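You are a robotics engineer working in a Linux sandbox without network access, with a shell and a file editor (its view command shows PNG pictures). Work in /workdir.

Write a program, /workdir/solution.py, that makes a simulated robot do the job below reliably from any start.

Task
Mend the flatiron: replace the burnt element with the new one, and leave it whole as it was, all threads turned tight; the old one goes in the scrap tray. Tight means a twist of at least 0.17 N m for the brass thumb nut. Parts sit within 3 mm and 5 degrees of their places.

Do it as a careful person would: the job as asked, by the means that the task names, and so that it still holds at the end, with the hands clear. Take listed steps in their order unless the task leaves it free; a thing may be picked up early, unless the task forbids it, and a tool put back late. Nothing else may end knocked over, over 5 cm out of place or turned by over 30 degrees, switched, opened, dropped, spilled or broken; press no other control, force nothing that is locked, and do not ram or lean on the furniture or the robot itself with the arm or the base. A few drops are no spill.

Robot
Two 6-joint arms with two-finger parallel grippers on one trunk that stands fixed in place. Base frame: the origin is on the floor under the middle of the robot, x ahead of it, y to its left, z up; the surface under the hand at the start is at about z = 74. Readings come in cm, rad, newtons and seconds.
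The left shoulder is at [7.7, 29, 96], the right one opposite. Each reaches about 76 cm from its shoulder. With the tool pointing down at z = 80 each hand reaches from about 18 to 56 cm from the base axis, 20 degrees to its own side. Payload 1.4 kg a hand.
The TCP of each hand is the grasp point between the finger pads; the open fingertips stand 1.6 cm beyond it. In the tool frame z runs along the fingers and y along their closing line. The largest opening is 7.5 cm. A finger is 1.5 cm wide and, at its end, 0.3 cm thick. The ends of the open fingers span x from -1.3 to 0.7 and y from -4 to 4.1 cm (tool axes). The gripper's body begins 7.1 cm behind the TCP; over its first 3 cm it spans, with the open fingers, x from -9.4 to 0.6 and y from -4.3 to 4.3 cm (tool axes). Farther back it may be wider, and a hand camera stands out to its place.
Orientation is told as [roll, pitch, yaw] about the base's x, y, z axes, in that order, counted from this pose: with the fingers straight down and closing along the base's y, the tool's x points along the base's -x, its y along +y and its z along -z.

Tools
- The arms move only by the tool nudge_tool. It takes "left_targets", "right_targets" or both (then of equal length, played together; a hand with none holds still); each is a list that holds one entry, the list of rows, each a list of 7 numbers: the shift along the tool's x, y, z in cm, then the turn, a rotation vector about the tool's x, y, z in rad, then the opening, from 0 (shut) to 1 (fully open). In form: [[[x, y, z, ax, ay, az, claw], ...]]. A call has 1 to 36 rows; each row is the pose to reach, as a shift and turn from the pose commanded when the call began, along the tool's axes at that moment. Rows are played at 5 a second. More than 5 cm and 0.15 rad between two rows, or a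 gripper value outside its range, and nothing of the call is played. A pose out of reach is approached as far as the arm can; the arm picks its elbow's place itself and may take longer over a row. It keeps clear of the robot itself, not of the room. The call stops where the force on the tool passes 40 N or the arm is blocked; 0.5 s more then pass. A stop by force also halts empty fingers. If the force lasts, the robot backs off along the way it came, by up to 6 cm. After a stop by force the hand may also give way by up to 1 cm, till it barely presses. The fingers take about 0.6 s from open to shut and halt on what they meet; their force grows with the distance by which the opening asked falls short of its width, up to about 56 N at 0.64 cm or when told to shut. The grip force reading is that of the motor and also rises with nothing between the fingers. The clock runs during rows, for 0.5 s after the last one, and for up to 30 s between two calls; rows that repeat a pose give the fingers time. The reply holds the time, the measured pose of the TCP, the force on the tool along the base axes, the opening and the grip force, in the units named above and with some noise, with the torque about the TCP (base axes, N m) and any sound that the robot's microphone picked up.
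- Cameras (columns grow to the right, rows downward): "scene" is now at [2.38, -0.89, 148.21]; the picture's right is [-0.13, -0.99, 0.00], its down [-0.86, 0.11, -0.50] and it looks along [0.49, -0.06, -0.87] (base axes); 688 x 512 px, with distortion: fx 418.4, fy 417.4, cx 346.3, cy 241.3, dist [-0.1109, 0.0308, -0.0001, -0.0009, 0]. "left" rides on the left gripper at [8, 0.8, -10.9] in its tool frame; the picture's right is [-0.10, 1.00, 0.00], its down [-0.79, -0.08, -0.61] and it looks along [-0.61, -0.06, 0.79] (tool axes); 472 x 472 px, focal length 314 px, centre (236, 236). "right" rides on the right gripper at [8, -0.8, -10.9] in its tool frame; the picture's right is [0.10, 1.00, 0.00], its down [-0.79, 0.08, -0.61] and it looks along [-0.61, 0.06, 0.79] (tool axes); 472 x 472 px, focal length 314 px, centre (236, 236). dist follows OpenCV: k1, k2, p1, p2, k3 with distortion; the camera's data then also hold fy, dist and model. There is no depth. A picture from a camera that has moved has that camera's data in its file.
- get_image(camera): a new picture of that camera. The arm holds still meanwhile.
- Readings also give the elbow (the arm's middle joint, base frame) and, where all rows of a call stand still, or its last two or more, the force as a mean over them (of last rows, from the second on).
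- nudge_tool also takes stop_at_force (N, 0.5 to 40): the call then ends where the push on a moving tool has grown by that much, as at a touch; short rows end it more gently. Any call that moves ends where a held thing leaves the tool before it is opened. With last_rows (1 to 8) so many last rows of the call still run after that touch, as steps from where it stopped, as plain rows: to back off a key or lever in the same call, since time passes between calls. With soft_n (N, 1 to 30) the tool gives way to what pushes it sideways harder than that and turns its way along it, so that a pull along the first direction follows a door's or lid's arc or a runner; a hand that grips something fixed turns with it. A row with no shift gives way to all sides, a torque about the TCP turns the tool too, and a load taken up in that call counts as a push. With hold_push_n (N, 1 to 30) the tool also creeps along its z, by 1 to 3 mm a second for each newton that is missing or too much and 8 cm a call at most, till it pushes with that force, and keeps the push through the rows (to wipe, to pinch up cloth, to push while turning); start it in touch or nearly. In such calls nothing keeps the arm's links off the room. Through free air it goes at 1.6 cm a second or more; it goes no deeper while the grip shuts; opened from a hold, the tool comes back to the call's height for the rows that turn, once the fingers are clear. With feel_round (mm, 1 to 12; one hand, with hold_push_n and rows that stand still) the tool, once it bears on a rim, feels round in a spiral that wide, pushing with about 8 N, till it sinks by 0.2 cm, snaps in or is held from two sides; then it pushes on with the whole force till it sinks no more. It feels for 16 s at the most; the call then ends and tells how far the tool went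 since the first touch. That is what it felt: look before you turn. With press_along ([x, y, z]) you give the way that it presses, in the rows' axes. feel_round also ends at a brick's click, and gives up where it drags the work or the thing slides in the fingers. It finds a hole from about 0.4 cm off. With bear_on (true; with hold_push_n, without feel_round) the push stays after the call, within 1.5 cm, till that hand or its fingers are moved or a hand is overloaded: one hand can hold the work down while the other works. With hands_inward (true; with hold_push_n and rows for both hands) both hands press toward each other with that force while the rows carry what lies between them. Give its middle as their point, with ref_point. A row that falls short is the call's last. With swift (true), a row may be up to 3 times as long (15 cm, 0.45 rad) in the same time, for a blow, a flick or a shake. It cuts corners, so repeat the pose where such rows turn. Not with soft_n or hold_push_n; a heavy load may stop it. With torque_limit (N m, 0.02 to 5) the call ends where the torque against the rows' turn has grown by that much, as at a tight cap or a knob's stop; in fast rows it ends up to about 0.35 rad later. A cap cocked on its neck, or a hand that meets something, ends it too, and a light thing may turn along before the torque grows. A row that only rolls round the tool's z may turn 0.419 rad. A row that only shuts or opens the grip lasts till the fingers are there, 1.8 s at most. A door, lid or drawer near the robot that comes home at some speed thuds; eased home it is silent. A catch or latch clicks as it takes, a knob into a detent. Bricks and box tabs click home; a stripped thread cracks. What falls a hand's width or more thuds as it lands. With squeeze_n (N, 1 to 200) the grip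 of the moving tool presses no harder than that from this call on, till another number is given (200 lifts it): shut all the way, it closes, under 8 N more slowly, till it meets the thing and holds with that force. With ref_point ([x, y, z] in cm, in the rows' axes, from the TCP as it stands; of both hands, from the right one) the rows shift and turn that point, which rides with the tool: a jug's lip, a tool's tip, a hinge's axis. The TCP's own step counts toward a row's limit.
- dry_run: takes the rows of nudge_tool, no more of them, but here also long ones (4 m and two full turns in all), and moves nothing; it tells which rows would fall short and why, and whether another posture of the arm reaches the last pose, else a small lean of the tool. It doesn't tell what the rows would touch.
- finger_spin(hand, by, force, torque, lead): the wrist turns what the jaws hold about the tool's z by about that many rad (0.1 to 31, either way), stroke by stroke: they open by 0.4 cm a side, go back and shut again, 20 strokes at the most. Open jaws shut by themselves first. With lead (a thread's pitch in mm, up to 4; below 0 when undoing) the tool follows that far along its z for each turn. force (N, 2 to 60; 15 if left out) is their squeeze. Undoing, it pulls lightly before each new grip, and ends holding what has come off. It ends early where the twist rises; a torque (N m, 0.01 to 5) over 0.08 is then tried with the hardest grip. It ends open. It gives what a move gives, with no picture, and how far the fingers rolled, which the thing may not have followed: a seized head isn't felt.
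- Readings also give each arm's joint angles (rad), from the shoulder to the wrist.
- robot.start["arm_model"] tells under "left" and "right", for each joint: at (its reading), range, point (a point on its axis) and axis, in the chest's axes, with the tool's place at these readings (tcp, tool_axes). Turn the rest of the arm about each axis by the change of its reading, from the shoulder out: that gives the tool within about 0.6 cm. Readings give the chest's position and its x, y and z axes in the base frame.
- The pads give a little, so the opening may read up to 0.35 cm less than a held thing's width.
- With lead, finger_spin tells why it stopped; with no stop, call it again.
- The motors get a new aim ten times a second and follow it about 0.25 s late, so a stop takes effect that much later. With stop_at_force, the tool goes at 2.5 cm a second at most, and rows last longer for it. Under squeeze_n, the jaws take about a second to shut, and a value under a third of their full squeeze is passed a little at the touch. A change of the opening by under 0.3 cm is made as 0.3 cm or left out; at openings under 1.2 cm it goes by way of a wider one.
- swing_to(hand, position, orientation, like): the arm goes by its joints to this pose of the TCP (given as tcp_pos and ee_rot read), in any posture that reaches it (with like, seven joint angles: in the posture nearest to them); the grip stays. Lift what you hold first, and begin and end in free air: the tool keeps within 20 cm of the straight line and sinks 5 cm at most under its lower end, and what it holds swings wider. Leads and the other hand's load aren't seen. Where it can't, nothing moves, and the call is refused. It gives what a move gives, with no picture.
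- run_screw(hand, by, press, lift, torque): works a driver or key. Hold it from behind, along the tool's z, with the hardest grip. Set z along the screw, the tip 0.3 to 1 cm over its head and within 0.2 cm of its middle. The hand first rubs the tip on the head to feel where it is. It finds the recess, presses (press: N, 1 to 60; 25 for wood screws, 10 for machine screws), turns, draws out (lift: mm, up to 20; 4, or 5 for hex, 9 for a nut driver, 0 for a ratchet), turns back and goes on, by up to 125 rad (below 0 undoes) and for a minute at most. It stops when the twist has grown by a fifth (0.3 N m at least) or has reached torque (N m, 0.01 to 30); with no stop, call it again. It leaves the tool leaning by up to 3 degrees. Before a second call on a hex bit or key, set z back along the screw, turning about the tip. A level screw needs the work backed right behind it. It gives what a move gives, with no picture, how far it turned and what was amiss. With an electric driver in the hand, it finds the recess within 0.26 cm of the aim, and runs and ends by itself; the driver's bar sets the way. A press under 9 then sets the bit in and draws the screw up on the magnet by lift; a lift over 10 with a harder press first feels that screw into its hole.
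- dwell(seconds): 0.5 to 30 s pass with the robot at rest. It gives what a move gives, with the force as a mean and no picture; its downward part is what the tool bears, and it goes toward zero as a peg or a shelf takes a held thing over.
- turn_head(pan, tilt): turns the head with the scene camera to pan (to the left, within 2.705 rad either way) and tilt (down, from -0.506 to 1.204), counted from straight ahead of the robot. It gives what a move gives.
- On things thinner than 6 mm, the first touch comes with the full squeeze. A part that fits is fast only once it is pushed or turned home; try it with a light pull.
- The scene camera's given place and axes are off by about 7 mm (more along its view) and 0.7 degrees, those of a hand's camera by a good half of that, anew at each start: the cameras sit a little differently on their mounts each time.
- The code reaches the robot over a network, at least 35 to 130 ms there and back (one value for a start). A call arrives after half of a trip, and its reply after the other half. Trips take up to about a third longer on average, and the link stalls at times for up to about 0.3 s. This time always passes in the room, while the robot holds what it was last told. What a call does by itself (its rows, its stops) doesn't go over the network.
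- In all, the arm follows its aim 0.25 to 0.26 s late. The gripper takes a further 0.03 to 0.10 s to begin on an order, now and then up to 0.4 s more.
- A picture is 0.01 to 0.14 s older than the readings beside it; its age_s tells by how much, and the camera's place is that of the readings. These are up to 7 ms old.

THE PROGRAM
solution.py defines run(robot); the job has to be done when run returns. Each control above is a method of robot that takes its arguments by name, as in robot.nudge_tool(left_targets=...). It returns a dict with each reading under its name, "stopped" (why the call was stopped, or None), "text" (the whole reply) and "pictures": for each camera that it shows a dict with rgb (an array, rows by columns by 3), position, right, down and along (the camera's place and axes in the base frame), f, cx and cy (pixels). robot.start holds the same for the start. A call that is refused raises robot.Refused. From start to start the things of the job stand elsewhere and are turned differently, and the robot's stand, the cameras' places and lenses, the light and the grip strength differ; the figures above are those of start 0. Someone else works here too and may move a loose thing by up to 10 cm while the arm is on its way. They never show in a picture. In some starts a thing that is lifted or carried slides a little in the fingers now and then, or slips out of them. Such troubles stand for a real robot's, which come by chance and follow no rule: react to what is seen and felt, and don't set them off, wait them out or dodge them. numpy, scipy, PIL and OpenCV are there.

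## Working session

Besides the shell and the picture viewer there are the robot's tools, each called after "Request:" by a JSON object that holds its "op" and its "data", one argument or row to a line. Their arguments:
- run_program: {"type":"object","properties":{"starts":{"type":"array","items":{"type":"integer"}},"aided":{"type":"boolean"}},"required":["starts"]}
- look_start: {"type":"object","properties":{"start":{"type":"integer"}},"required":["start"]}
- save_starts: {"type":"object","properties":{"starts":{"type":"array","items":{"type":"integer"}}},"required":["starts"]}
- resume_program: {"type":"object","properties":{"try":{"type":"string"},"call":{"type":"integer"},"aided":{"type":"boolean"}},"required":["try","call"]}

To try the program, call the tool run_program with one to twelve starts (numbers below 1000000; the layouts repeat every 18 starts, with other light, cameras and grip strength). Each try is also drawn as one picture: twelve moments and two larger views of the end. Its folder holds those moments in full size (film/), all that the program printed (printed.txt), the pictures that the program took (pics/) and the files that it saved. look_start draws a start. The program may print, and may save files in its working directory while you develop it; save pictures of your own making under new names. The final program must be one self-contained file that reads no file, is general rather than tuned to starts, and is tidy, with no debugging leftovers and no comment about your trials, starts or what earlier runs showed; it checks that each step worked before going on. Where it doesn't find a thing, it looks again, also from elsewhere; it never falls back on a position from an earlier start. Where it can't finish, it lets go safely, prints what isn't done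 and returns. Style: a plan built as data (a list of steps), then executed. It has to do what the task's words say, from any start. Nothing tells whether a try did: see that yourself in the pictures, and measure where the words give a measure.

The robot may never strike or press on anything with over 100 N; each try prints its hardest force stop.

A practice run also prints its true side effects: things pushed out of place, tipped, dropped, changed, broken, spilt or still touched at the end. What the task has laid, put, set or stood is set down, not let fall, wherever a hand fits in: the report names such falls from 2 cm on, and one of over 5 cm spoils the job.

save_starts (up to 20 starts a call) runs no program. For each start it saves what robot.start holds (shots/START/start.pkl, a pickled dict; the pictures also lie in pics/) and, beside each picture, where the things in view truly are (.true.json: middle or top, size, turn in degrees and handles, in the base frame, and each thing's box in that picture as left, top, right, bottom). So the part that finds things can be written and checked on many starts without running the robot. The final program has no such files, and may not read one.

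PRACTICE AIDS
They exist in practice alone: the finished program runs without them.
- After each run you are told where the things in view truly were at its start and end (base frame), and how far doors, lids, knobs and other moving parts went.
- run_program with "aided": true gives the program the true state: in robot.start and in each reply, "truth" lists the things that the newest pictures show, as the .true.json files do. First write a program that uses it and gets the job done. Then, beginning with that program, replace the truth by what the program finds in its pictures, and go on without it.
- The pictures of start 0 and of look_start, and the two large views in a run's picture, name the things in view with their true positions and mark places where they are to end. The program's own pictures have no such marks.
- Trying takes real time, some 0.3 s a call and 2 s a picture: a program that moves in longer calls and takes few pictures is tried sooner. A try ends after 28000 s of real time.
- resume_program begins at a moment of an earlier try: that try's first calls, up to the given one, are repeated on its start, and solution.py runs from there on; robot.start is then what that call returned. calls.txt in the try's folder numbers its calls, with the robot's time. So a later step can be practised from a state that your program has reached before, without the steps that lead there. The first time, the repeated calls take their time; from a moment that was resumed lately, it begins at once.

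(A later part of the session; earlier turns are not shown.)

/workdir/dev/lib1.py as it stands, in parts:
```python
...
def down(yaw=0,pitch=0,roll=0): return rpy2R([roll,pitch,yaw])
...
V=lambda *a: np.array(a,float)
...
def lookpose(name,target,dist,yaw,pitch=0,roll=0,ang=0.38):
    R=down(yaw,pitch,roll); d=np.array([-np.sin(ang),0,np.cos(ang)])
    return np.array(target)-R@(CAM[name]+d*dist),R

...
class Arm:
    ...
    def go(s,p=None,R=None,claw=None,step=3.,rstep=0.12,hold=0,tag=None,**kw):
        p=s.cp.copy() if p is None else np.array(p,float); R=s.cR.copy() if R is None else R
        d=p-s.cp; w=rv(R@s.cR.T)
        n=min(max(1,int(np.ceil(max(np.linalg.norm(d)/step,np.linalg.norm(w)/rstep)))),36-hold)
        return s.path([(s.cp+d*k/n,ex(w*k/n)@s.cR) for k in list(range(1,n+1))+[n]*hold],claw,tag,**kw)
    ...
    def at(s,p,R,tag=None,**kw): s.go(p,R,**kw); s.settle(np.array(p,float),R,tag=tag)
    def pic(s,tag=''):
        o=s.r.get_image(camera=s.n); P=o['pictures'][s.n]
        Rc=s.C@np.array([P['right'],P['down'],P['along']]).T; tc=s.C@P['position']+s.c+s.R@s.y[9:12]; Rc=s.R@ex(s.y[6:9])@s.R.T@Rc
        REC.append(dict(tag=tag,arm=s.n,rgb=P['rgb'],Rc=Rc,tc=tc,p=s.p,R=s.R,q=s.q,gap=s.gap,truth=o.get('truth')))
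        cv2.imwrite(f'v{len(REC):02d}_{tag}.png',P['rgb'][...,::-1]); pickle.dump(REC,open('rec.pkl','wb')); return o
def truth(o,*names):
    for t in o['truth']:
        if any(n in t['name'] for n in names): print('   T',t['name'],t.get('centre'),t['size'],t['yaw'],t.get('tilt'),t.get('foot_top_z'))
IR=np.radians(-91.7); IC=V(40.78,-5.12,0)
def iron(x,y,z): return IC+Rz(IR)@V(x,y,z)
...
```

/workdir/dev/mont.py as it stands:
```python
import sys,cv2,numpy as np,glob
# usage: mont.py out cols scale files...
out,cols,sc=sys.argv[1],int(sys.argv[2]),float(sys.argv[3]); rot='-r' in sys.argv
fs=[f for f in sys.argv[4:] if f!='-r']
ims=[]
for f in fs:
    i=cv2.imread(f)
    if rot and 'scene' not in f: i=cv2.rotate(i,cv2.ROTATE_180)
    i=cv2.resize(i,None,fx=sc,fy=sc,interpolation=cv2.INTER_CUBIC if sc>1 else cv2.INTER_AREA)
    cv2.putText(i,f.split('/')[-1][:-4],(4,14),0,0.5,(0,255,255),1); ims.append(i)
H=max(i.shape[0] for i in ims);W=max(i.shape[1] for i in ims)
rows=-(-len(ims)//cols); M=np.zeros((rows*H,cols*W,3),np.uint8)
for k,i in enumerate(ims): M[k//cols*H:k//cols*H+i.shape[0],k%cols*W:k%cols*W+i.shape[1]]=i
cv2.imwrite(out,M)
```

Request:
{"op": "run_program", "data": {
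  "starts": [0],
  "aided": true
}}

```text
start 0: the program ran to its end; ended at 296 s after 168 calls; force stops 0; side effects: none; picture: runs/007_start0/film.png
truly, at the start (base frame, cm): soleplate middle [40.8, -5.1, 80.9], turned -92.0 degrees; new element middle [43.9, -39.2, 76.6], turned -91.0 degrees; chrome cover middle [40.8, -5.1, 78.0], turned -92.0 degrees; red heat knob middle [40.8, -4.1, 80.9], turned -92.0 degrees; black iron handle middle [40.8, -3.9, 82.9], turned -92.0 degrees; brass thumb nut middle [40.9, 0.6, 86.3], turned -92.0 degrees; brass thumb nut middle [40.7, -8.8, 86.3], turned -92.0 degrees; scrap top [43.5, 20.1, 75.3], turned -91.0 degrees; iron repair board middle [34.2, -8.8, 74.8], turned -91.0 degrees; scrap tray middle [43.5, 20.1, 76.3], turned -91.0 degrees; iron leaflet middle [59.9, -9.1, 87.3], turned -91.0 degrees
truly, at the end (base frame, cm): soleplate middle [37.7, -17.2, 80.9], turned -92.0 degrees; new element middle [43.9, -39.2, 76.6], turned -91.0 degrees; chrome cover middle [37.8, -17.2, 78.0], turned -92.0 degrees; red heat knob middle [37.8, -16.3, 80.9], turned -92.0 degrees; black iron handle middle [37.8, -16.0, 82.9], turned -92.0 degrees; brass thumb nut middle [26.3, -5.4, 75.7], turned -14.0 degrees; brass thumb nut middle [26.3, -11.3, 75.7], turned -15.0 degrees; scrap top [43.5, 20.1, 75.3], turned -91.0 degrees; iron repair board middle [34.2, -8.8, 74.8], turned -91.0 degrees; iron leaflet middle [59.9, -9.1, 87.3], turned -91.0 degrees; scrap tray middle [43.5, 20.1, 76.3], turned -91.0 degrees
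2.5, 1.6] -15.0 0 [74.9, 76.5]
stroke r t 247.2 501 p [ 38.07 -11.77  87.75] err [-0.15  0.02 -0.15] [ 0.2  0.8 -1. ] F [-0.4 -0.2  1.4] T [ 0.05  0.07 -0.06] gap 2.38 gf 16.4 
   T soleplate [37.7, -17.2, 80.9] [20.4, 10.8, 12.0] -92.0 0 [74.9, 86.9]
   T brass thumb nut [37.9, -11.6, 86.8] [2.5, 2.5, 1.6] -21.0 0 [86.0, 87.6]
   T brass thumb nut [26.3, -11.3, 75.7] [2.5, 2.5, 1.6] -15.0 0 [74.9, 76.5]
stroke r t 255.3 518 p [ 38.07 -11.81  87.82] err [-0.15 -0.02 -0.13] [ 0.2  0.8 -0.8] F [-1.9  0.5  0.3] T [ 0.02 -0.08 -0.1 ] gap 2.4 gf 15.8 
   T soleplate [37.7, -17.2, 80.9] [20.4, 10.8, 12.0] -92.0 0 [74.9, 86.9]
   T brass thumb nut [37.9, -11.6, 86.8] [2.5, 2.5, 1.6] 165.0 0 [86.0, 87.6]
   T brass thumb nut [26.3, -11.3, 75.7] [2.5, 2.5, 1.6] -15.0 0 [74.9, 76.5]
stroke r t 263.3 535 p [ 38.07 -11.76  87.91] err [-0.15  0.03 -0.09] [ 0.   0.4 -0.5] F [ 1.2  1.6 -0.8] T [0.02 0.02 0.  ] gap 2.41 gf 16.6 
   T soleplate [37.7, -17.2, 80.9] [20.4, 10.8, 12.0] -92.0 0 [74.9, 86.9]
   T brass thumb nut [37.9, -11.6, 86.9] [2.5, 2.5, 1.6] -6.0 1 [86.0, 87.7]
   T brass thumb nut [26.3, -11.3, 75.7] [2.5, 2.5, 1.6] -15.0 0 [74.9, 76.5]
stroke r t 271.4 552 p [ 38.05 -11.71  87.95] err [-0.17  0.08 -0.1 ] [-0.2  0.3 -0.4] F [ 2.2  1.  -0.2] T [-0.04  0.04  0.  ] gap 2.38 gf 16.3 
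   T soleplate [37.7, -17.2, 80.9] [20.4, 10.8, 12.0] -92.0 0 [74.9, 86.9]
   T brass thumb nut [37.9, -11.6, 86.9] [2.5, 2.5, 1.6] -177.0 2 [86.1, 87.7]
   T brass thumb nut [26.3, -11.3, 75.7] [2.5, 2.5, 1.6] -15.0 0 [74.9, 76.5]
grip r t 276.8 559 p [ 37.97 -11.65  87.88] err [-0.25  0.14 -0.17] [-0.3  0.3  0.3] F [-0.8 -0.5 -0.4] T [0.04 0.01 0.01] gap 2.38 gf 16.0 
lift r t 278.6 563 p [ 37.91 -11.73  90.58] err [-0.32  0.05 -0.47] [-0.4  0.7  0.2] F [ 0.6  0.6 -0.8] T [ 0.   -0.03 -0.02] gap 2.38 gf 16.4 
   T soleplate [37.7, -17.2, 80.9] [20.4, 10.8, 12.0] -92.0 0 [74.9, 86.9]
   T brass thumb nut [37.8, -11.7, 89.5] [2.5, 2.5, 1.6] -178.0 1 [88.7, 90.4]
   T brass thumb nut [26.3, -11.3, 75.7] [2.5, 2.5, 1.6] -15.0 0 [74.9, 76.5]
down r t 288.8 574 p [25.92 -5.84 76.91] err [-0.08  0.16  0.41] [ 0.3  0.  -0.1] F [-0.6  0.3  2.2] T [0.03 0.04 0.  ] gap 2.38 gf 15.8 
   T brass thumb nut [26.3, -5.4, 75.7] [2.5, 2.5, 1.6] -14.0 1 [74.9, 76.5]
   T brass thumb nut [26.3, -11.3, 75.7] [2.5, 2.5, 1.6] -15.0 0 [74.9, 76.5]
   T brass thumb nut [26.3, -5.4, 75.7] [2.5, 2.5, 1.6] -14.0 0 [74.9, 76.5]
   T brass thumb nut [26.3, -11.3, 75.7] [2.5, 2.5, 1.6] -15.0 0 [74.9, 76.5]
```

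```bash
cd /workdir; d=$(ls -d runs/* | tail -1); cat > dev/short.sh <<'E'
#!/bin/bash
# compact printed.txt
sed -E 's/^   T ([a-z ]+) (\[[^]]*\]) \[[^]]*\] ([^ ]+) ([^ ]+) .*/ |\1 \2 \3 \4/; s/brass thumb //; s/ +/ /g' $1/printed.txt | awk '{ if ($0 ~ /^ \|/) printf "%s",$0; else printf "\n%s",$0 }'
E
chmod +x dev/short.sh; dev/short.sh $d | head -32; python3 dev/mont.py view/m.png 4 1 -r $d/v*.png
```

```text
at 7 r t 12.7 7 p [40.82 -4.07 85.31] err [-0.04 -0.09 -0.32] [-0.2 0.2 -0.1] F [ 0.7 0. -0.2] T [-0.01 -0.02 0.01] gap 4.5 gf 0.1 
grip r t 14.7 14 p [40.67 -4.05 85.36] err [-0.19 -0.08 -0.27] [-0. 0.5 -0. ] F [-0.9 -0.5 -0.1] T [0.08 0.03 0.03] gap 2.56 gf 33.5  |soleplate [40.8, -5.1, 80.9] -92.0 0
lift r t 15.6 18 p [40.6 -4.09 85.4 ] err [-0.25 -0.12 -0.94] [-0.1 0.6 -0. ] F [-0.8 -1.3 -4.1] T [-0.02 -0.03 0.04] gap 2.56 gf 33.3  |soleplate [40.8, -5.1, 80.9] -92.0 0
lift r t 16.4 21 p [40.55 -4.1 85.45] err [-0.3 -0.12 -1.59] [-0.6 1. 0. ] F [ 0.1 -1.6 -6.9] T [-0.1 0.06 0.06] gap 2.56 gf 33.8  |soleplate [40.8, -5.1, 80.9] -92.0 0
lift r t 17.2 25 p [40.5 -4.09 85.51] err [-0.35 -0.12 -2.23] [-0.6 1.2 -0.1] F [-1.2 -1.5 -9.6] T [-0.16 -0.1 0.03] gap 2.56 gf 33.8  |soleplate [40.7, -5.1, 80.9] -92.0 0
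lift r t 18.0 29 p [40.35 -4.08 85.6 ] err [-0.5 -0.1 -2.83] [-0.6 2.2 -0.1] F [ -1.8 -1.1 -10.3] T [ 0. -0.1 0.03] gap 2.56 gf 33.2  |soleplate [40.5, -5.0, 81.0] -92.0 1
carry r t 21.6 46 p [ 38.12 -16.56 85.8 ] err [-0.74 0.41 -2.64] [0.3 3. 0.3] F [ 2. 2.2 -11.2] T [-0.07 -0.09 -0.02] gap 2.54 gf 33.3  |soleplate [37.9, -17.3, 81.1] -92.0 2
set r t 23.4 54 p [ 38.08 -16.49 85.45] err [-0.78 0.49 -0.18] [0.1 2. 0.4] F [-2.6 3. 1.1] T [-0.3 -0.29 0. ] gap 2.54 gf 32.9  |soleplate [37.7, -17.2, 80.9] -92.0 0
IC [ 38.05 -17.49 0. ]
atnut 1 r t 33.4 63 p [ 37.96 -21.18 87.36] err [0.03 0.06 0.15] [-0.2 -0. 0.6] F [ 0.3 -0.8 0.2] T [ 0.01 0. -0.02] gap 3.74 gf 0.1 
stroke r t 38.4 79 p [ 37.9 -21.15 87.31] err [-0.04 0.03 -0.14] [ 0.2 0.8 -1. ] F [-0.1 -0.2 -0.4] T [ 0.11 -0.13 -0.04] gap 2.38 gf 16.7  |soleplate [37.7, -17.2, 80.9] -92.0 0 |nut [37.9, -11.6, 86.3] -92.0 0 |nut [37.6, -21.0, 86.3] 96.0 0
stroke r t 46.4 97 p [ 37.98 -21.31 87.39] err [ 0.04 -0.12 -0.11] [ 0.2 0.2 -0.4] F [2.1 0.4 0.7] T [ 0.03 0.16 -0.02] gap 2.38 gf 17.0  |soleplate [37.7, -17.2, 80.9] -92.0 0 |nut [37.9, -11.6, 86.3] -92.0 0 |nut [37.6, -21.0, 86.4] -80.0 0
stroke r t 54.4 114 p [ 37.93 -21.23 87.43] err [-0.01 -0.05 -0.12] [ 0. 0.6 -0.6] F [-0.6 -0.1 0.2] T [ 0. -0.09 -0.04] gap 2.41 gf 16.5  |soleplate [37.7, -17.2, 80.9] -92.0 0 |nut [37.9, -11.6, 86.3] -92.0 0 |nut [37.6, -21.0, 86.4] 106.0 0
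stroke r t 62.6 130 p [ 37.95 -21.27 87.52] err [ 0. -0.08 -0.08] [-0.1 0.2 -0.8] F [0.2 0.9 0.5] T [ 0.02 0.12 -0.04] gap 2.42 gf 17.1  |soleplate [37.7, -17.2, 80.9] -92.0 0 |nut [37.9, -11.6, 86.3] -92.0 0 |nut [37.6, -21.0, 86.5] -66.0 0
stroke r t 70.7 148 p [ 37.97 -21.24 87.59] err [ 0.02 -0.06 -0.06] [ 0. 0. -0.6] F [0.7 0.7 2.7] T [-0.06 0.13 -0.04] gap 2.39 gf 16.5  |soleplate [37.7, -17.2, 80.9] -92.0 0 |nut [37.9, -11.6, 86.3] -92.0 0 |nut [37.6, -21.0, 86.5] 124.0 0
stroke r t 78.7 166 p [ 37.95 -21.22 87.59] err [ 0. -0.03 -0.11] [-0. 0.6 -0.8] F [-0.9 0.4 -0.6] T [ 0.05 -0.12 -0.04] gap 2.38 gf 16.5  |soleplate [37.7, -17.2, 80.9] -92.0 0 |nut [37.9, -11.6, 86.3] -92.0 0 |nut [37.6, -21.0, 86.6] -51.0 0
stroke r t 86.7 184 p [ 37.95 -21.26 87.68] err [ 0.01 -0.08 -0.07] [ 0.1 0.3 -0.9] F [ 0.6 -0.6 -0.9] T [ 0.01 0.11 -0.04] gap 2.4 gf 16.4  |soleplate [37.7, -17.2, 80.9] -92.0 0 |nut [37.9, -11.6, 86.3] -92.0 0 |nut [37.6, -21.0, 86.6] 135.0 0
stroke r t 95.0 202 p [ 37.97 -21.3 87.68] err [ 0.03 -0.11 -0.12] [ 0.2 0.3 -0.5] F [1.6 0.8 1. ] T [-0.02 0.14 -0.03] gap 2.42 gf 16.6  |soleplate [37.7, -17.2, 80.9] -92.0 0 |nut [37.9, -11.6, 86.3] -92.0 0 |nut [37.6, -21.0, 86.7] -36.0 0
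stroke r t 103.0 221 p [ 38. -21.32 87.73] err [ 0.06 -0.14 -0.12] [-0.3 0.3 -0.8] F [ 0.1 0.1 -0.2] T [ 0.04 -0.05 -0.05] gap 2.39 gf 16.8  |soleplate [37.7, -17.2, 80.9] -92.0 0 |nut [37.9, -11.6, 86.3] -92.0 0 |nut [37.6, -21.0, 86.7] 153.0 0
stroke r t 111.0 238 p [ 37.92 -21.21 87.79] err [-0.02 -0.02 -0.11] [ 0.2 0.5 -0.5] F [-1. -0.3 -0.3] T [ 0.04 0.06 -0.09] gap 2.38 gf 16.8  |soleplate [37.7, -17.2, 80.9] -92.0 0 |nut [37.9, -11.6, 86.3] -92.0 0 |nut [37.6, -21.0, 86.8] -21.0 0
stroke r t 119.1 255 p [ 37.97 -21.26 87.87] err [ 0.03 -0.08 -0.08] [-0.3 0.3 -0.8] F [-1.1 -0.5 -0.6] T [-0.01 -0.03 -0.04] gap 2.4 gf 16.0  |soleplate [37.7, -17.2, 80.9] -92.0 0 |nut [37.9, -11.6, 86.3] -92.0 0 |nut [37.6, -21.0, 86.8] 165.0 0
stroke r t 127.0 271 p [ 37.98 -21.17 87.91] err [ 0.04 0.01 -0.09] [-0.1 0.2 -0.5] F [-0.3 -0.3 0.9] T [0. 0.02 0. ] gap 2.41 gf 16.0  |soleplate [37.7, -17.2, 80.9] -92.0 0 |nut [37.9, -11.6, 86.3] -92.0 0 |nut [37.6, -21.0, 86.9] -6.0 2
stroke r t 134.9 289 p [ 37.96 -21.23 87.97] err [ 0.02 -0.05 -0.08] [-0.1 0.5 -0.5] F [ 0.3 -0.3 0. ] T [ 0. 0.02 -0.01] gap 2.39 gf 16.3  |soleplate [37.7, -17.2, 80.9] -92.0 0 |nut [37.9, -11.6, 86.3] -92.0 0 |nut [37.6, -21.0, 86.9] -178.0 2
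grip r t 140.4 297 p [ 37.96 -21.13 87.93] err [ 0.02 0.05 -0.12] [-0.2 0.3 -0.1] F [ 1.4 0.1 -0.3] T [0.03 0.01 0. ] gap 2.38 gf 16.4 
lift r t 142.2 301 p [ 37.8 -21.18 90.65] err [-0.14 0. -0.4 ] [-0.2 0.5 -0.1] F [ 0.4 -0.1 -0.4] T [ 0.02 -0.06 -0.02] gap 2.38 gf 16.2  |soleplate [37.7, -17.2, 80.9] -92.0 0 |nut [37.9, -11.6, 86.3] -92.0 0 |nut [37.4, -21.0, 89.6] -179.0 0
down r t 155.9 319 p [ 26.05 -11.85 76.99] err [0.05 0.15 0.49] [ 0.3 -0. 0. ] F [-0.7 -0.7 4.3] T [0.02 0.04 0.03] gap 2.38 gf 16.6  |nut [37.9, -11.6, 86.3] -92.0 0 |nut [26.3, -11.3, 75.7] -15.0 3 |nut [37.9, -11.6, 86.3] -92.0 0 |nut [26.3, -11.3, 75.7] -15.0 0
atnut 5 r t 169.5 329 p [ 38.19 -11.82 87.33] err [-0.04 0.1 -0.04] [-0.2 -0.4 0.1] F [-0.6 0.6 -0.3] T [-0.01 -0.02 0. ] gap 3.78 gf 0.1 
stroke r t 174.1 344 p [ 38.04 -11.77 87.38] err [-0.18 0.02 -0.07] [ 0.2 1.2 -0.8] F [-0.3 1.1 0. ] T [ 0.02 -0.15 -0.07] gap 2.38 gf 16.1  |soleplate [37.7, -17.2, 80.9] -92.0 0 |nut [37.9, -11.6, 86.3] 96.0 0 |nut [26.3, -11.3, 75.7] -15.0 0
stroke r t 182.2 363 p [ 38.02 -11.75 87.39] err [-0.2 0.04 -0.11] [ 0.3 0.7 -0.7] F [-0.3 1.4 2.5] T [ 0. 0.15 -0.03] gap 2.38 gf 17.3  |soleplate [37.7, -17.2, 80.9] -92.0 0 |nut [37.9, -11.6, 86.4] -79.0 0 |nut [26.3, -11.3, 75.7] -15.0 0
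stroke r t 190.2 380 p [ 38.09 -11.81 87.41] err [-0.13 -0.03 -0.14] [ 0.3 0.8 -0.9] F [-1.8 0.4 1.1] T [ 0.02 -0.06 -0.06] gap 2.41 gf 16.3  |soleplate [37.7, -17.2, 80.9] -92.0 0 |nut [37.9, -11.6, 86.4] 109.0 0 |nut [26.3, -11.3, 75.7] -15.0 0
stroke r t 198.2 397 p [ 38.03 -11.73 87.48] err [-0.19 0.05 -0.12] [ 0.2 0.7 -0.8] F [1.9 0.9 0.3] T [-0.03 0.17 -0.06] gap 2.41 gf 16.7  |soleplate [37.7, -17.2, 80.9] -92.0 0 |nut [37.9, -11.6, 86.5] -63.0 0 |nut [26.3, -11.3, 75.7] -15.0 0
```

View /workdir/view/m.png

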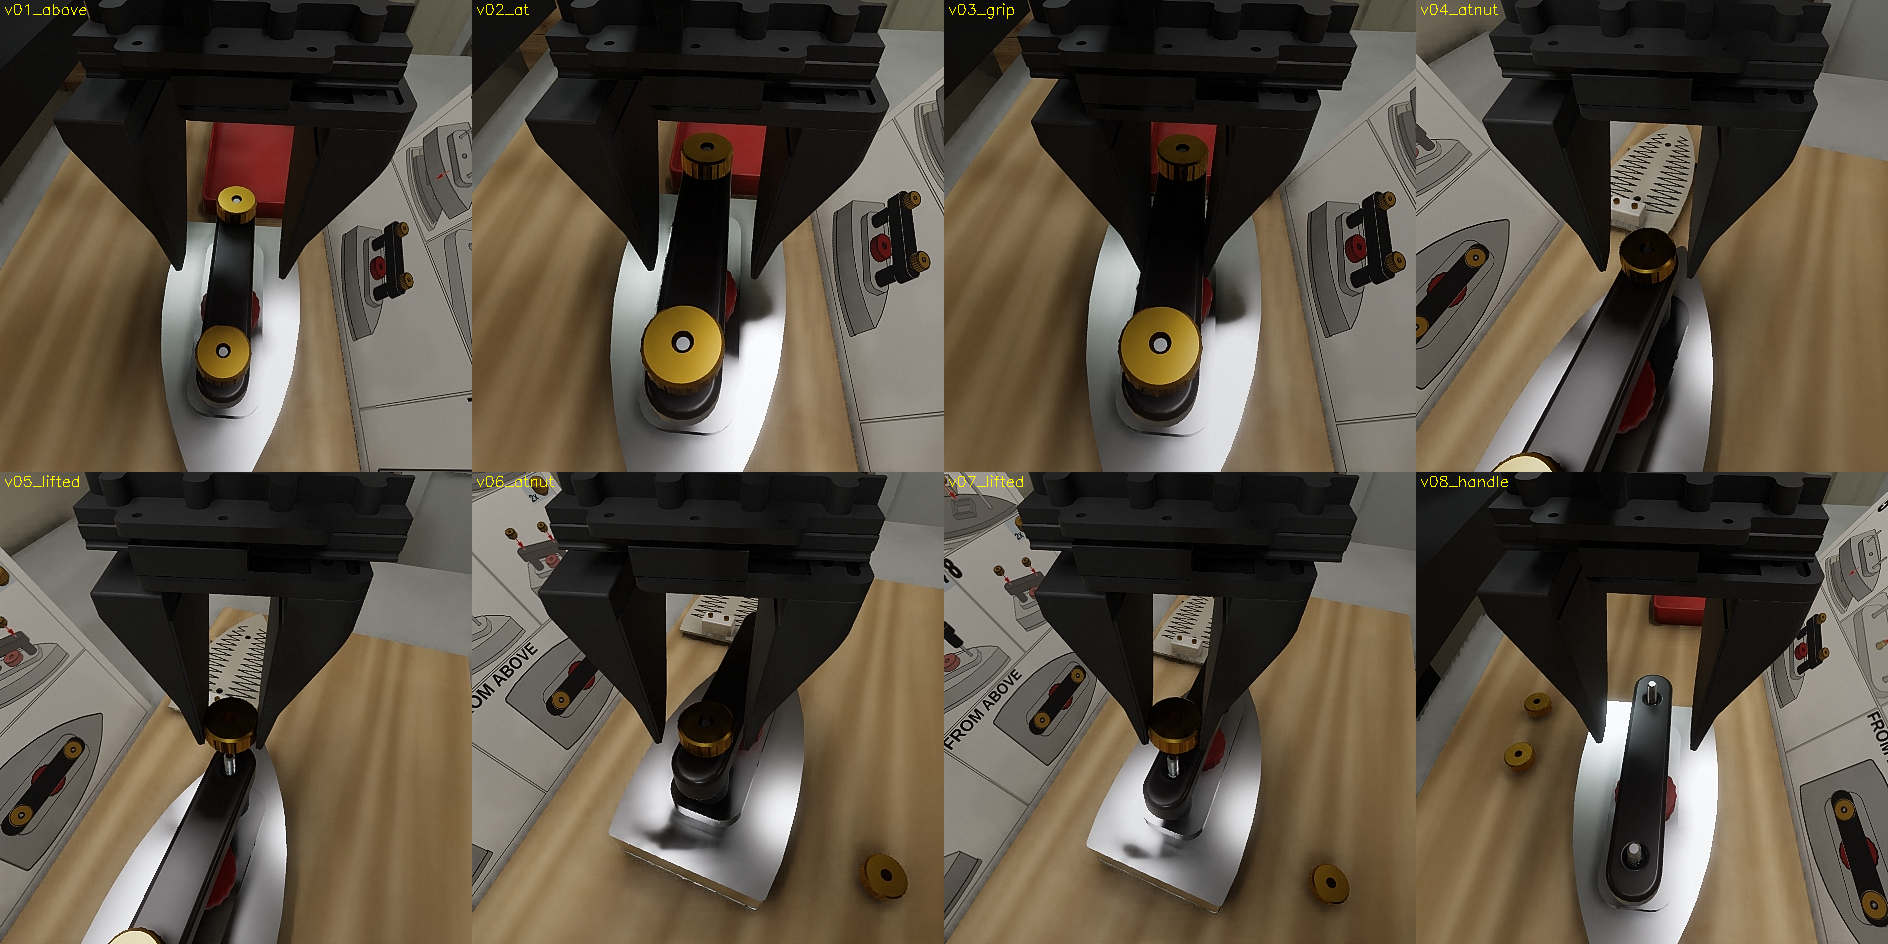

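```bash
cd /workdir
cat > dev/e7.py <<'E'
def run(robot):
    global IC,IR
    L=Arm(robot,'left'); A=Arm(robot,'right'); IC=V(37.92,-17.48,0); IR=np.radians(-91.2)
    R=down(IR+np.pi)
    def take(name,x,z,claw,lift,park,drop,sq):
        p=iron(x,0,z)
        A.go(iron(x,0,91),R,claw=claw); A.at(p+[0,0,3],R); A.pic(name+'_above'); A.at(p,R,'at',step=1); A.pic(name+'_at')
        o=A.go(claw=0,squeeze_n=sq,tag='grip'); truth(o,name,'sole'); A.pic(name+'_grip')
        for d in (.5,.5,.5,1,1): o=A.go(A.cp+[0,0,d],step=.5,tag='lift'); truth(o,name,'sole')
        o=A.go(A.cp+[0,0,lift-3.5],step=1,tag='lift'); truth(A.pic(name+'_up'),name,'sole')
        o=A.go(park+[0,0,A.cp[2]],step=2,tag='carry')
        A.at(park+[0,0,z-drop+1],R,step=2); truth(A.pic(name+'_low'),name)
        o=A.go(A.cp-[0,0,1.4],step=.3,tag='set'); truth(o,name)
        A.go(claw=claw); o=A.go(A.cp+[0,0,3]); truth(A.pic(name+'_set'),name); A.go(park+[0,0,91])
    take('handle',-1,85.5,.55,8,V(27,-20,0),5.4,25)
    take('knob',-1,82.1,.75,9,V(33,-2,0),5.4,30)
    take('cover',-1,81.1,.8,13.3,V(31,-38,0),.8,40)
    for yaw,pitch,d in [(1.57,0,22),(1.57,-.5,22),(.8,-.3,24),(0,0,22),(0,-.5,22),(0,-1,22),(-.8,-.3,22),(-1.4,0,22)]:
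        try:
            p,Rr=lookpose('right',iron(-1,0,80),d,yaw,pitch); p[2]=max(p[2],89.5)
            A.go(p,Rr,hold=1); o=A.pic('inner')
        except RuntimeError as e: print(e)
    truth(o,''); A.go(iron(-1,0,91),R)
E
cat dev/lib1.py dev/e7.py > solution.py
```

```text
(no output)
```

Request:
{"op": "resume_program", "data": {
  "try": "007_start0",
  "call": 168,
  "aided": true
}}

```text
start 0: the program ran to its end; ended at 408 s after 111 calls; force stops 0; side effects: none; picture: runs/008_start0/film.png
truly, at the start (base frame, cm): soleplate middle [40.8, -5.1, 80.9], turned -92.0 degrees; new element middle [43.9, -39.2, 76.6], turned -91.0 degrees; chrome cover middle [40.8, -5.1, 78.0], turned -92.0 degrees; red heat knob middle [40.8, -4.1, 80.9], turned -92.0 degrees; black iron handle middle [40.8, -3.9, 82.9], turned -92.0 degrees; brass thumb nut middle [40.9, 0.6, 86.3], turned -92.0 degrees; brass thumb nut middle [40.7, -8.8, 86.3], turned -92.0 degrees; scrap top [43.5, 20.1, 75.3], turned -91.0 degrees; iron repair board middle [34.2, -8.8, 74.8], turned -91.0 degrees; scrap tray middle [43.5, 20.1, 76.3], turned -91.0 degrees; iron leaflet middle [59.9, -9.1, 87.3], turned -91.0 degrees
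truly, at the end (base frame, cm): soleplate middle [37.7, -17.2, 80.9], turned -92.0 degrees; new element middle [43.9, -39.2, 76.6], turned -91.0 degrees; pressure plate middle [37.7, -18.3, 76.8], turned -92.0 degrees; thermostat middle [37.8, -16.3, 78.9], turned -92.0 degrees; chrome cover middle [30.9, -38.6, 77.2], turned -92.0 degrees; red heat knob middle [33.4, -1.6, 75.5], turned -92.0 degrees; black iron handle middle [27.0, -19.2, 77.5], turned -92.0 degrees; brass thumb nut middle [26.3, -5.4, 75.7], turned -14.0 degrees; brass thumb nut middle [26.3, -11.3, 75.7], turned -15.0 degrees; burnt element middle [37.8, -17.1, 76.6], turned -92.0 degrees; scrap top [43.5, 20.1, 75.3], turned -91.0 degrees; iron repair board middle [34.2, -8.8, 74.8], turned -91.0 degrees; iron leaflet middle [59.9, -9.1, 87.3], turned -91.0 degrees; scrap tray middle [43.5, 20.1, 76.3], turned -91.0 degrees
.3, 78.7] [20.3, 10.6, 4.6] -92.0 1 [76.3, 81.2]
lift r t 366.8 656 p [ 37.74 -16.54  82.87] err [-0.26 -0.11 -0.65] [-0.3  1.  -0.2] F [ 0.1 -0.1 -1.9] T [-0.01  0.01 -0.02] gap 4.49 gf 34.1 
   T soleplate [37.8, -17.2, 80.9] [20.4, 10.8, 12.0] -92.0 0 [74.9, 86.9]
   T chrome cover [37.7, -17.3, 79.8] [20.3, 10.6, 4.6] -92.0 1 [77.4, 82.2]
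lift r t 367.8 658 p [ 37.8  -16.52  83.82] err [-0.2  -0.09 -0.7 ] [-0.3  1.1 -0.2] F [ 0.8  0.4 -2.6] T [ 0.01  0.   -0.01] gap 4.49 gf 33.4 
   T soleplate [37.7, -17.2, 80.9] [20.4, 10.8, 12.0] -92.0 0 [74.9, 86.9]
   T chrome cover [37.6, -17.3, 80.7] [20.3, 10.6, 4.6] -92.0 1 [78.3, 83.1]
lift r t 370.4 662 p [ 37.96 -16.54  93.57] err [-0.04 -0.1  -0.76] [-0.3  1.2 -0.2] F [-0.2 -0.3 -1.9] T [-0.01  0.02  0.  ] gap 4.49 gf 33.4 
   T soleplate [37.7, -17.2, 80.9] [20.4, 10.8, 12.0] -92.0 0 [74.9, 86.9]
   T chrome cover [37.6, -17.4, 90.4] [20.3, 10.6, 4.6] -92.0 1 [88.0, 92.9]
carry r t 373.5 666 p [ 31.   -37.87  93.98] err [-0.    0.13 -0.34] [ 0.5  1.  -0.4] F [-0.1 -0.6 -1.2] T [-0.01 -0.02 -0.04] gap 4.49 gf 33.7 
   T chrome cover [30.5, -38.5, 78.0] [20.3, 10.6, 4.6] -92.0 0 [75.6, 80.3]
set r t 380.5 674 p [ 31.28 -38.07  80.51] err [-0.22  0.26  0.24] [ 0.8  0.7 -0.1] F [-0.6  1.1  3.5] T [ 0.09  0.29 -0.01] gap 4.49 gf 33.4 
   T chrome cover [30.9, -38.6, 77.3] [20.3, 10.6, 4.6] -92.0 1 [74.9, 79.7]
   T chrome cover [30.9, -38.6, 77.2] [20.3, 10.6, 4.6] -92.0 0 [74.9, 79.5]
   T soleplate [37.7, -17.2, 80.9] [20.4, 10.8, 12.0] -92.0 0 [74.9, 86.9]
   T new element [43.9, -39.2, 76.6] [18.6, 9.1, 1.9] -91.0 0 [75.7, 77.6]
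   T pressure plate [37.7, -18.3, 76.8] [15.9, 9.0, 1.6] -92.0 0 [76.0, 77.6]
   T thermostat [37.8, -16.3, 78.9] [2.8, 2.8, 4.3] -92.0 0 [76.8, 81.1]
   T chrome cover [30.9, -38.6, 77.2] [20.3, 10.6, 4.6] -92.0 0 [74.9, 79.5]
   T red heat knob [33.4, -1.6, 75.5] [4.0, 4.0, 1.3] -92.0 0 [74.9, 76.2]
   T black iron handle [27.0, -19.2, 77.5] [13.5, 2.6, 5.2] -92.0 0 [74.9, 80.1]
   T brass thumb nut [26.3, -5.4, 75.7] [2.5, 2.5, 1.6] -14.0 0 [74.9, 76.5]
   T brass thumb nut [26.3, -11.3, 75.7] [2.5, 2.5, 1.6] -15.0 0 [74.9, 76.5]
   T burnt element [37.8, -17.1, 76.6] [18.6, 9.1, 1.9] -92.0 0 [75.7, 77.6]
   T scrap None [20.9, 11.9] -91.0 None None
   T iron repair board [34.2, -8.8, 74.8] [82.0, 32.0, 1.7] -91.0 0 [74.0, 75.7]
   T iron leaflet [59.9, -9.1, 87.3] [42.0, 19.3, 26.5] -91.0 0 [74.0, 100.5]
   T scrap tray [43.5, 20.1, 76.3] [21.5, 12.5, 2.8] -91.0 0 [74.9, 77.7]
```

```bash
cd /workdir; d=$(ls -d runs/* | tail -1); dev/short.sh $d | cut -c1-330; python3 dev/mont.py view/m.png 6 .7 -r $d/v{0,10,11,12,13,14,15,16,17,18}*.png;  python3 dev/mont.py view/m2.png 4 1 -r $d/v*inner.png
```

```text
at 1 r t 304.5 572 p [ 38. -16.52 85.5 ] err [ 0.16 -0.05 0.14] [ 0.3 -0.1 -0.4] F [0.7 0.2 0.1] T [ 0.02 -0.03 0. ] gap 4.08 gf 0.1 
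grip r t 306.2 576 p [ 37.87 -16.47 85.34] err [ 0.04 -0. -0.02] [ 0.2 0.3 -0.1] F [ 0.2 -1.1 0. ] T [ 0.01 -0.02 0.03] gap 2.57 gf 22.0  |soleplate [37.7, -17.2, 80.9] -92.0 0 |black iron handle [37.8, -16.0, 82.9] -92.0 0
lift r t 307.1 579 p [ 37.78 -16.54 85.37] err [-0.06 -0.08 -0.49] [ 0. 0.4 -0.1] F [-0.3 0.1 -2. ] T [-0.03 -0.01 -0.01] gap 2.56 gf 21.8  |soleplate [37.7, -17.2, 80.9] -92.0 0 |black iron handle [37.7, -16.1, 82.9] -92.0 0
lift r t 307.9 581 p [ 37.76 -16.5 85.73] err [-0.07 -0.03 -0.62] [-0.1 0.6 -0.1] F [-0.2 -0.2 -1.3] T [ 0.04 -0.01 0.02] gap 2.56 gf 22.2  |soleplate [37.7, -17.2, 80.9] -92.0 0 |black iron handle [37.7, -16.1, 83.2] -92.0 0
lift r t 308.7 583 p [ 37.77 -16.5 86.24] err [-0.06 -0.04 -0.61] [ 0.1 0.3 -0.2] F [ 0.4 -0.1 -1.1] T [-0.01 -0.01 0.01] gap 2.56 gf 22.7  |soleplate [37.7, -17.2, 80.9] -92.0 0 |black iron handle [37.7, -16.1, 83.7] -92.0 0
lift r t 309.7 587 p [ 37.81 -16.53 87.33] err [-0.03 -0.06 -0.53] [-0. 0.6 -0.1] F [-0.1 0.2 -1.5] T [ 0.02 -0.01 0.04] gap 2.56 gf 22.2  |soleplate [37.7, -17.2, 80.9] -92.0 0 |black iron handle [37.7, -16.1, 84.8] -92.0 0
lift r t 310.8 590 p [ 37.85 -16.54 88.3 ] err [ 0.01 -0.07 -0.56] [ 0. 0.4 -0.2] F [-0.2 0.7 -1.4] T [-0.02 -0.03 -0.03] gap 2.56 gf 22.4  |soleplate [37.7, -17.2, 80.9] -92.0 0 |black iron handle [37.7, -16.1, 85.8] -92.0 0
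lift r t 312.4 595 p [ 37.79 -16.59 92.72] err [-0.04 -0.13 -0.64] [-0.1 0.7 -0.2] F [-0.8 -0.3 -2. ] T [ 0.02 -0.02 0.01] gap 2.56 gf 22.0  |soleplate [37.7, -17.2, 80.9] -92.0 0 |black iron handle [37.5, -16.2, 90.2] -92.0 0
carry r t 314.3 598 p [ 27.04 -19.97 93.24] err [ 0.04 0.03 -0.12] [ 0. 0.4 -0.3] F [ 1.6 0.5 -1.7] T [ 0.01 -0.01 0.02] gap 2.56 gf 22.4  |black iron handle [26.9, -19.3, 78.4] -92.0 0
set r t 318.8 604 p [ 27.1 -19.91 80.21] err [0.03 0.17 0.62] [ 0.4 0.2 -0.3] F [-0.8 0.3 7.3] T [0.01 0.12 0.03] gap 2.56 gf 21.7  |black iron handle [27.0, -19.2, 77.5] -92.0 1 |black iron handle [27.0, -19.2, 77.5] -92.0 0
at 8 r t 333.2 615 p [ 37.95 -16.47 82.17] err [-0.01 0.03 -0.21] [ 0.4 0.2 -0.1] F [0.2 0.3 0.4] T [-0.04 0.03 -0.02] gap 5.66 gf 0.1 
grip r t 334.9 617 p [ 37.9 -16.49 82.24] err [-0.05 0.01 -0.13] [ 0.1 0.3 -0.1] F [ 1. -0.7 0.2] T [ 0.03 0.03 -0.02] gap 3.91 gf 27.0  |soleplate [37.7, -17.2, 80.9] -92.0 0 |red heat knob [37.9, -16.3, 81.0] -92.0 0
lift r t 335.7 619 p [ 37.8 -16.55 82.55] err [-0.15 -0.04 -0.32] [ 0.1 0.5 -0. ] F [ 0.3 0.3 -0.9] T [-0.02 -0.02 -0.03] gap 3.91 gf 26.8  |soleplate [37.7, -17.2, 80.9] -92.0 0 |red heat knob [37.8, -16.4, 81.3] -92.0 0
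lift r t 336.6 620 p [ 37.83 -16.53 83.01] err [-0.13 -0.02 -0.36] [ 0.1 0.4 -0. ] F [-0.3 0.5 -1.1] T [ 0.02 -0.02 0. ] gap 3.91 gf 26.5  |soleplate [37.7, -17.2, 80.9] -92.0 0 |red heat knob [37.8, -16.4, 81.8] -92.0 0
lift r t 337.4 620 p [ 37.8 -16.54 83.53] err [-0.16 -0.03 -0.34] [ 0.1 0.4 -0. ] F [-0.8 0.4 -0.2] T [0. 0. 0.05] gap 3.91 gf 26.3  |soleplate [37.7, -17.2, 80.9] -92.0 0 |red heat knob [37.7, -16.4, 82.2] -92.0 0
lift r t 338.4 621 p [ 37.81 -16.6 84.55] err [-0.14 -0.09 -0.32] [ 0.1 0.5 -0. ] F [-0.3 0. -0.4] T [-0.04 0. 0.02] gap 3.91 gf 26.6  |soleplate [37.7, -17.2, 80.9] -92.0 0 |red heat knob [37.7, -16.4, 83.3] -92.0 0
lift r t 339.4 622 p [ 37.82 -16.57 85.45] err [-0.14 -0.06 -0.42] [ 0.1 0.5 -0. ] F [ 0.3 0.1 -0.2] T [ 0.02 0.02 -0.01] gap 3.91 gf 26.8  |soleplate [37.7, -17.2, 80.9] -92.0 0 |red heat knob [37.7, -16.4, 84.2] -92.0 0
lift r t 341.2 624 p [ 37.91 -16.51 90.99] err [-0.05 0. -0.38] [0. 0.5 0.1] F [-0.9 -0.4 -1. ] T [ 0.01 -0.03 0.02] gap 3.91 gf 26.5  |soleplate [37.7, -17.2, 80.9] -92.0 0 |red heat knob [37.7, -16.4, 89.7] -92.0 0
carry r t 343.5 626 p [33.09 -2.11 91.51] err [ 0.09 -0.11 0.14] [0.7 0.1 0. ] F [-0.1 -1.4 -0.6] T [0.01 0.02 0.03] gap 3.91 gf 25.8  |red heat knob [33.3, -1.7, 76.4] -92.0 0
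set r t 348.8 633 p [33.08 -1.9 76.85] err [0.11 0.25 0.81] [ 0.3 -0.1 -0.5] F [-0.3 1. 2.8] T [ 0.01 0.07 -0.06] gap 3.91 gf 26.1  |red heat knob [33.4, -1.6, 75.6] -92.0 0 |red heat knob [33.4, -1.6, 75.5] -92.0 0
at 5 r t 361.2 644 p [ 37.94 -16.41 81.07] err [-0.06 0.03 0.04] [ 0.2 -0. -0.2] F [-0.8 -0.4 0.4] T [-0.01 0.03 0.03] gap 6.01 gf 0.0 
grip r t 363.2 649 p [ 37.87 -16.45 81.05] err [-0.13 -0.02 0.03] [ 0.1 0.4 -0.2] F [-1.2 -0.2 0. ] T [ 0.05 -0.05 0. ] gap 4.49 gf 33.6  |soleplate [37.8, -17.2, 80.9] -92.0 0 |chrome cover [37.8, -17.2, 78.0] -92.0 0
lift r t 364.2 652 p [ 37.78 -16.57 81.15] err [-0.21 -0.14 -0.37] [-0.1 0.8 -0.3] F [-1. -0.9 -1.2] T [-0.01 -0.03 -0.03] gap 4.49 gf 33.3  |soleplate [37.8, -17.2, 80.9] -92.0 0 |chrome cover [37.7, -17.3, 78.1] -92.0 0
lift r t 365.0 653 p [ 37.71 -16.56 81.31] err [-0.28 -0.13 -0.71] [-0.3 1. -0.2] F [ 1.4 1.5 -1.8] T [ 0.01 0.01 -0.02] gap 4.49 gf 33.9  |soleplate [37.8, -17.2, 80.9] -92.0 0 |chrome cover [37.7, -17.3, 78.2] -92.0 1
lift r t 365.8 654 p [ 37.76 -16.65 81.87] err [-0.23 -0.22 -0.66] [-0.3 1.1 -0.3] F [ 0.2 0.4 -2. ] T [-0.07 -0.01 -0.03] gap 4.49 gf 33.8  |soleplate [37.8, -17.2, 80.9] -92.0 0 |chrome cover [37.7, -17.3, 78.7] -92.0 1
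lift r t 366.8 656 p [ 37.74 -16.54 82.87] err [-0.26 -0.11 -0.65] [-0.3 1. -0.2] F [ 0.1 -0.1 -1.9] T [-0.01 0.01 -0.02] gap 4.49 gf 34.1  |soleplate [37.8, -17.2, 80.9] -92.0 0 |chrome cover [37.7, -17.3, 79.8] -92.0 1
lift r t 367.8 658 p [ 37.8 -16.52 83.82] err [-0.2 -0.09 -0.7 ] [-0.3 1.1 -0.2] F [ 0.8 0.4 -2.6] T [ 0.01 0. -0.01] gap 4.49 gf 33.4  |soleplate [37.7, -17.2, 80.9] -92.0 0 |chrome cover [37.6, -17.3, 80.7] -92.0 1
lift r t 370.4 662 p [ 37.96 -16.54 93.57] err [-0.04 -0.1 -0.76] [-0.3 1.2 -0.2] F [-0.2 -0.3 -1.9] T [-0.01 0.02 0. ] gap 4.49 gf 33.4  |soleplate [37.7, -17.2, 80.9] -92.0 0 |chrome cover [37.6, -17.4, 90.4] -92.0 1
carry r t 373.5 666 p [ 31. -37.87 93.98] err [-0. 0.13 -0.34] [ 0.5 1. -0.4] F [-0.1 -0.6 -1.2] T [-0.01 -0.02 -0.04] gap 4.49 gf 33.7  |chrome cover [30.5, -38.5, 78.0] -92.0 0
set r t 380.5 674 p [ 31.28 -38.07 80.51] err [-0.22 0.26 0.24] [ 0.8 0.7 -0.1] F [-0.6 1.1 3.5] T [ 0.09 0.29 -0.01] gap 4.49 gf 33.4  |chrome cover [30.9, -38.6, 77.3] -92.0 1 |chrome cover [30.9, -38.6, 77.2] -92.0 0 |soleplate [37.7, -17.2, 80.9] -92.0 0 |new element [43.9, -39.2, 76.6] -91.0 0 |pressure plate [37.7, -18.3, 
 T scrap None [20.9, 11.9] -91.0 None None |iron repair board [34.2, -8.8, 74.8] -91.0 0 |iron leaflet [59.9, -9.1, 87.3] -91.0 0 |scrap tray [43.5, 20.1, 76.3] -91.0 0
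```

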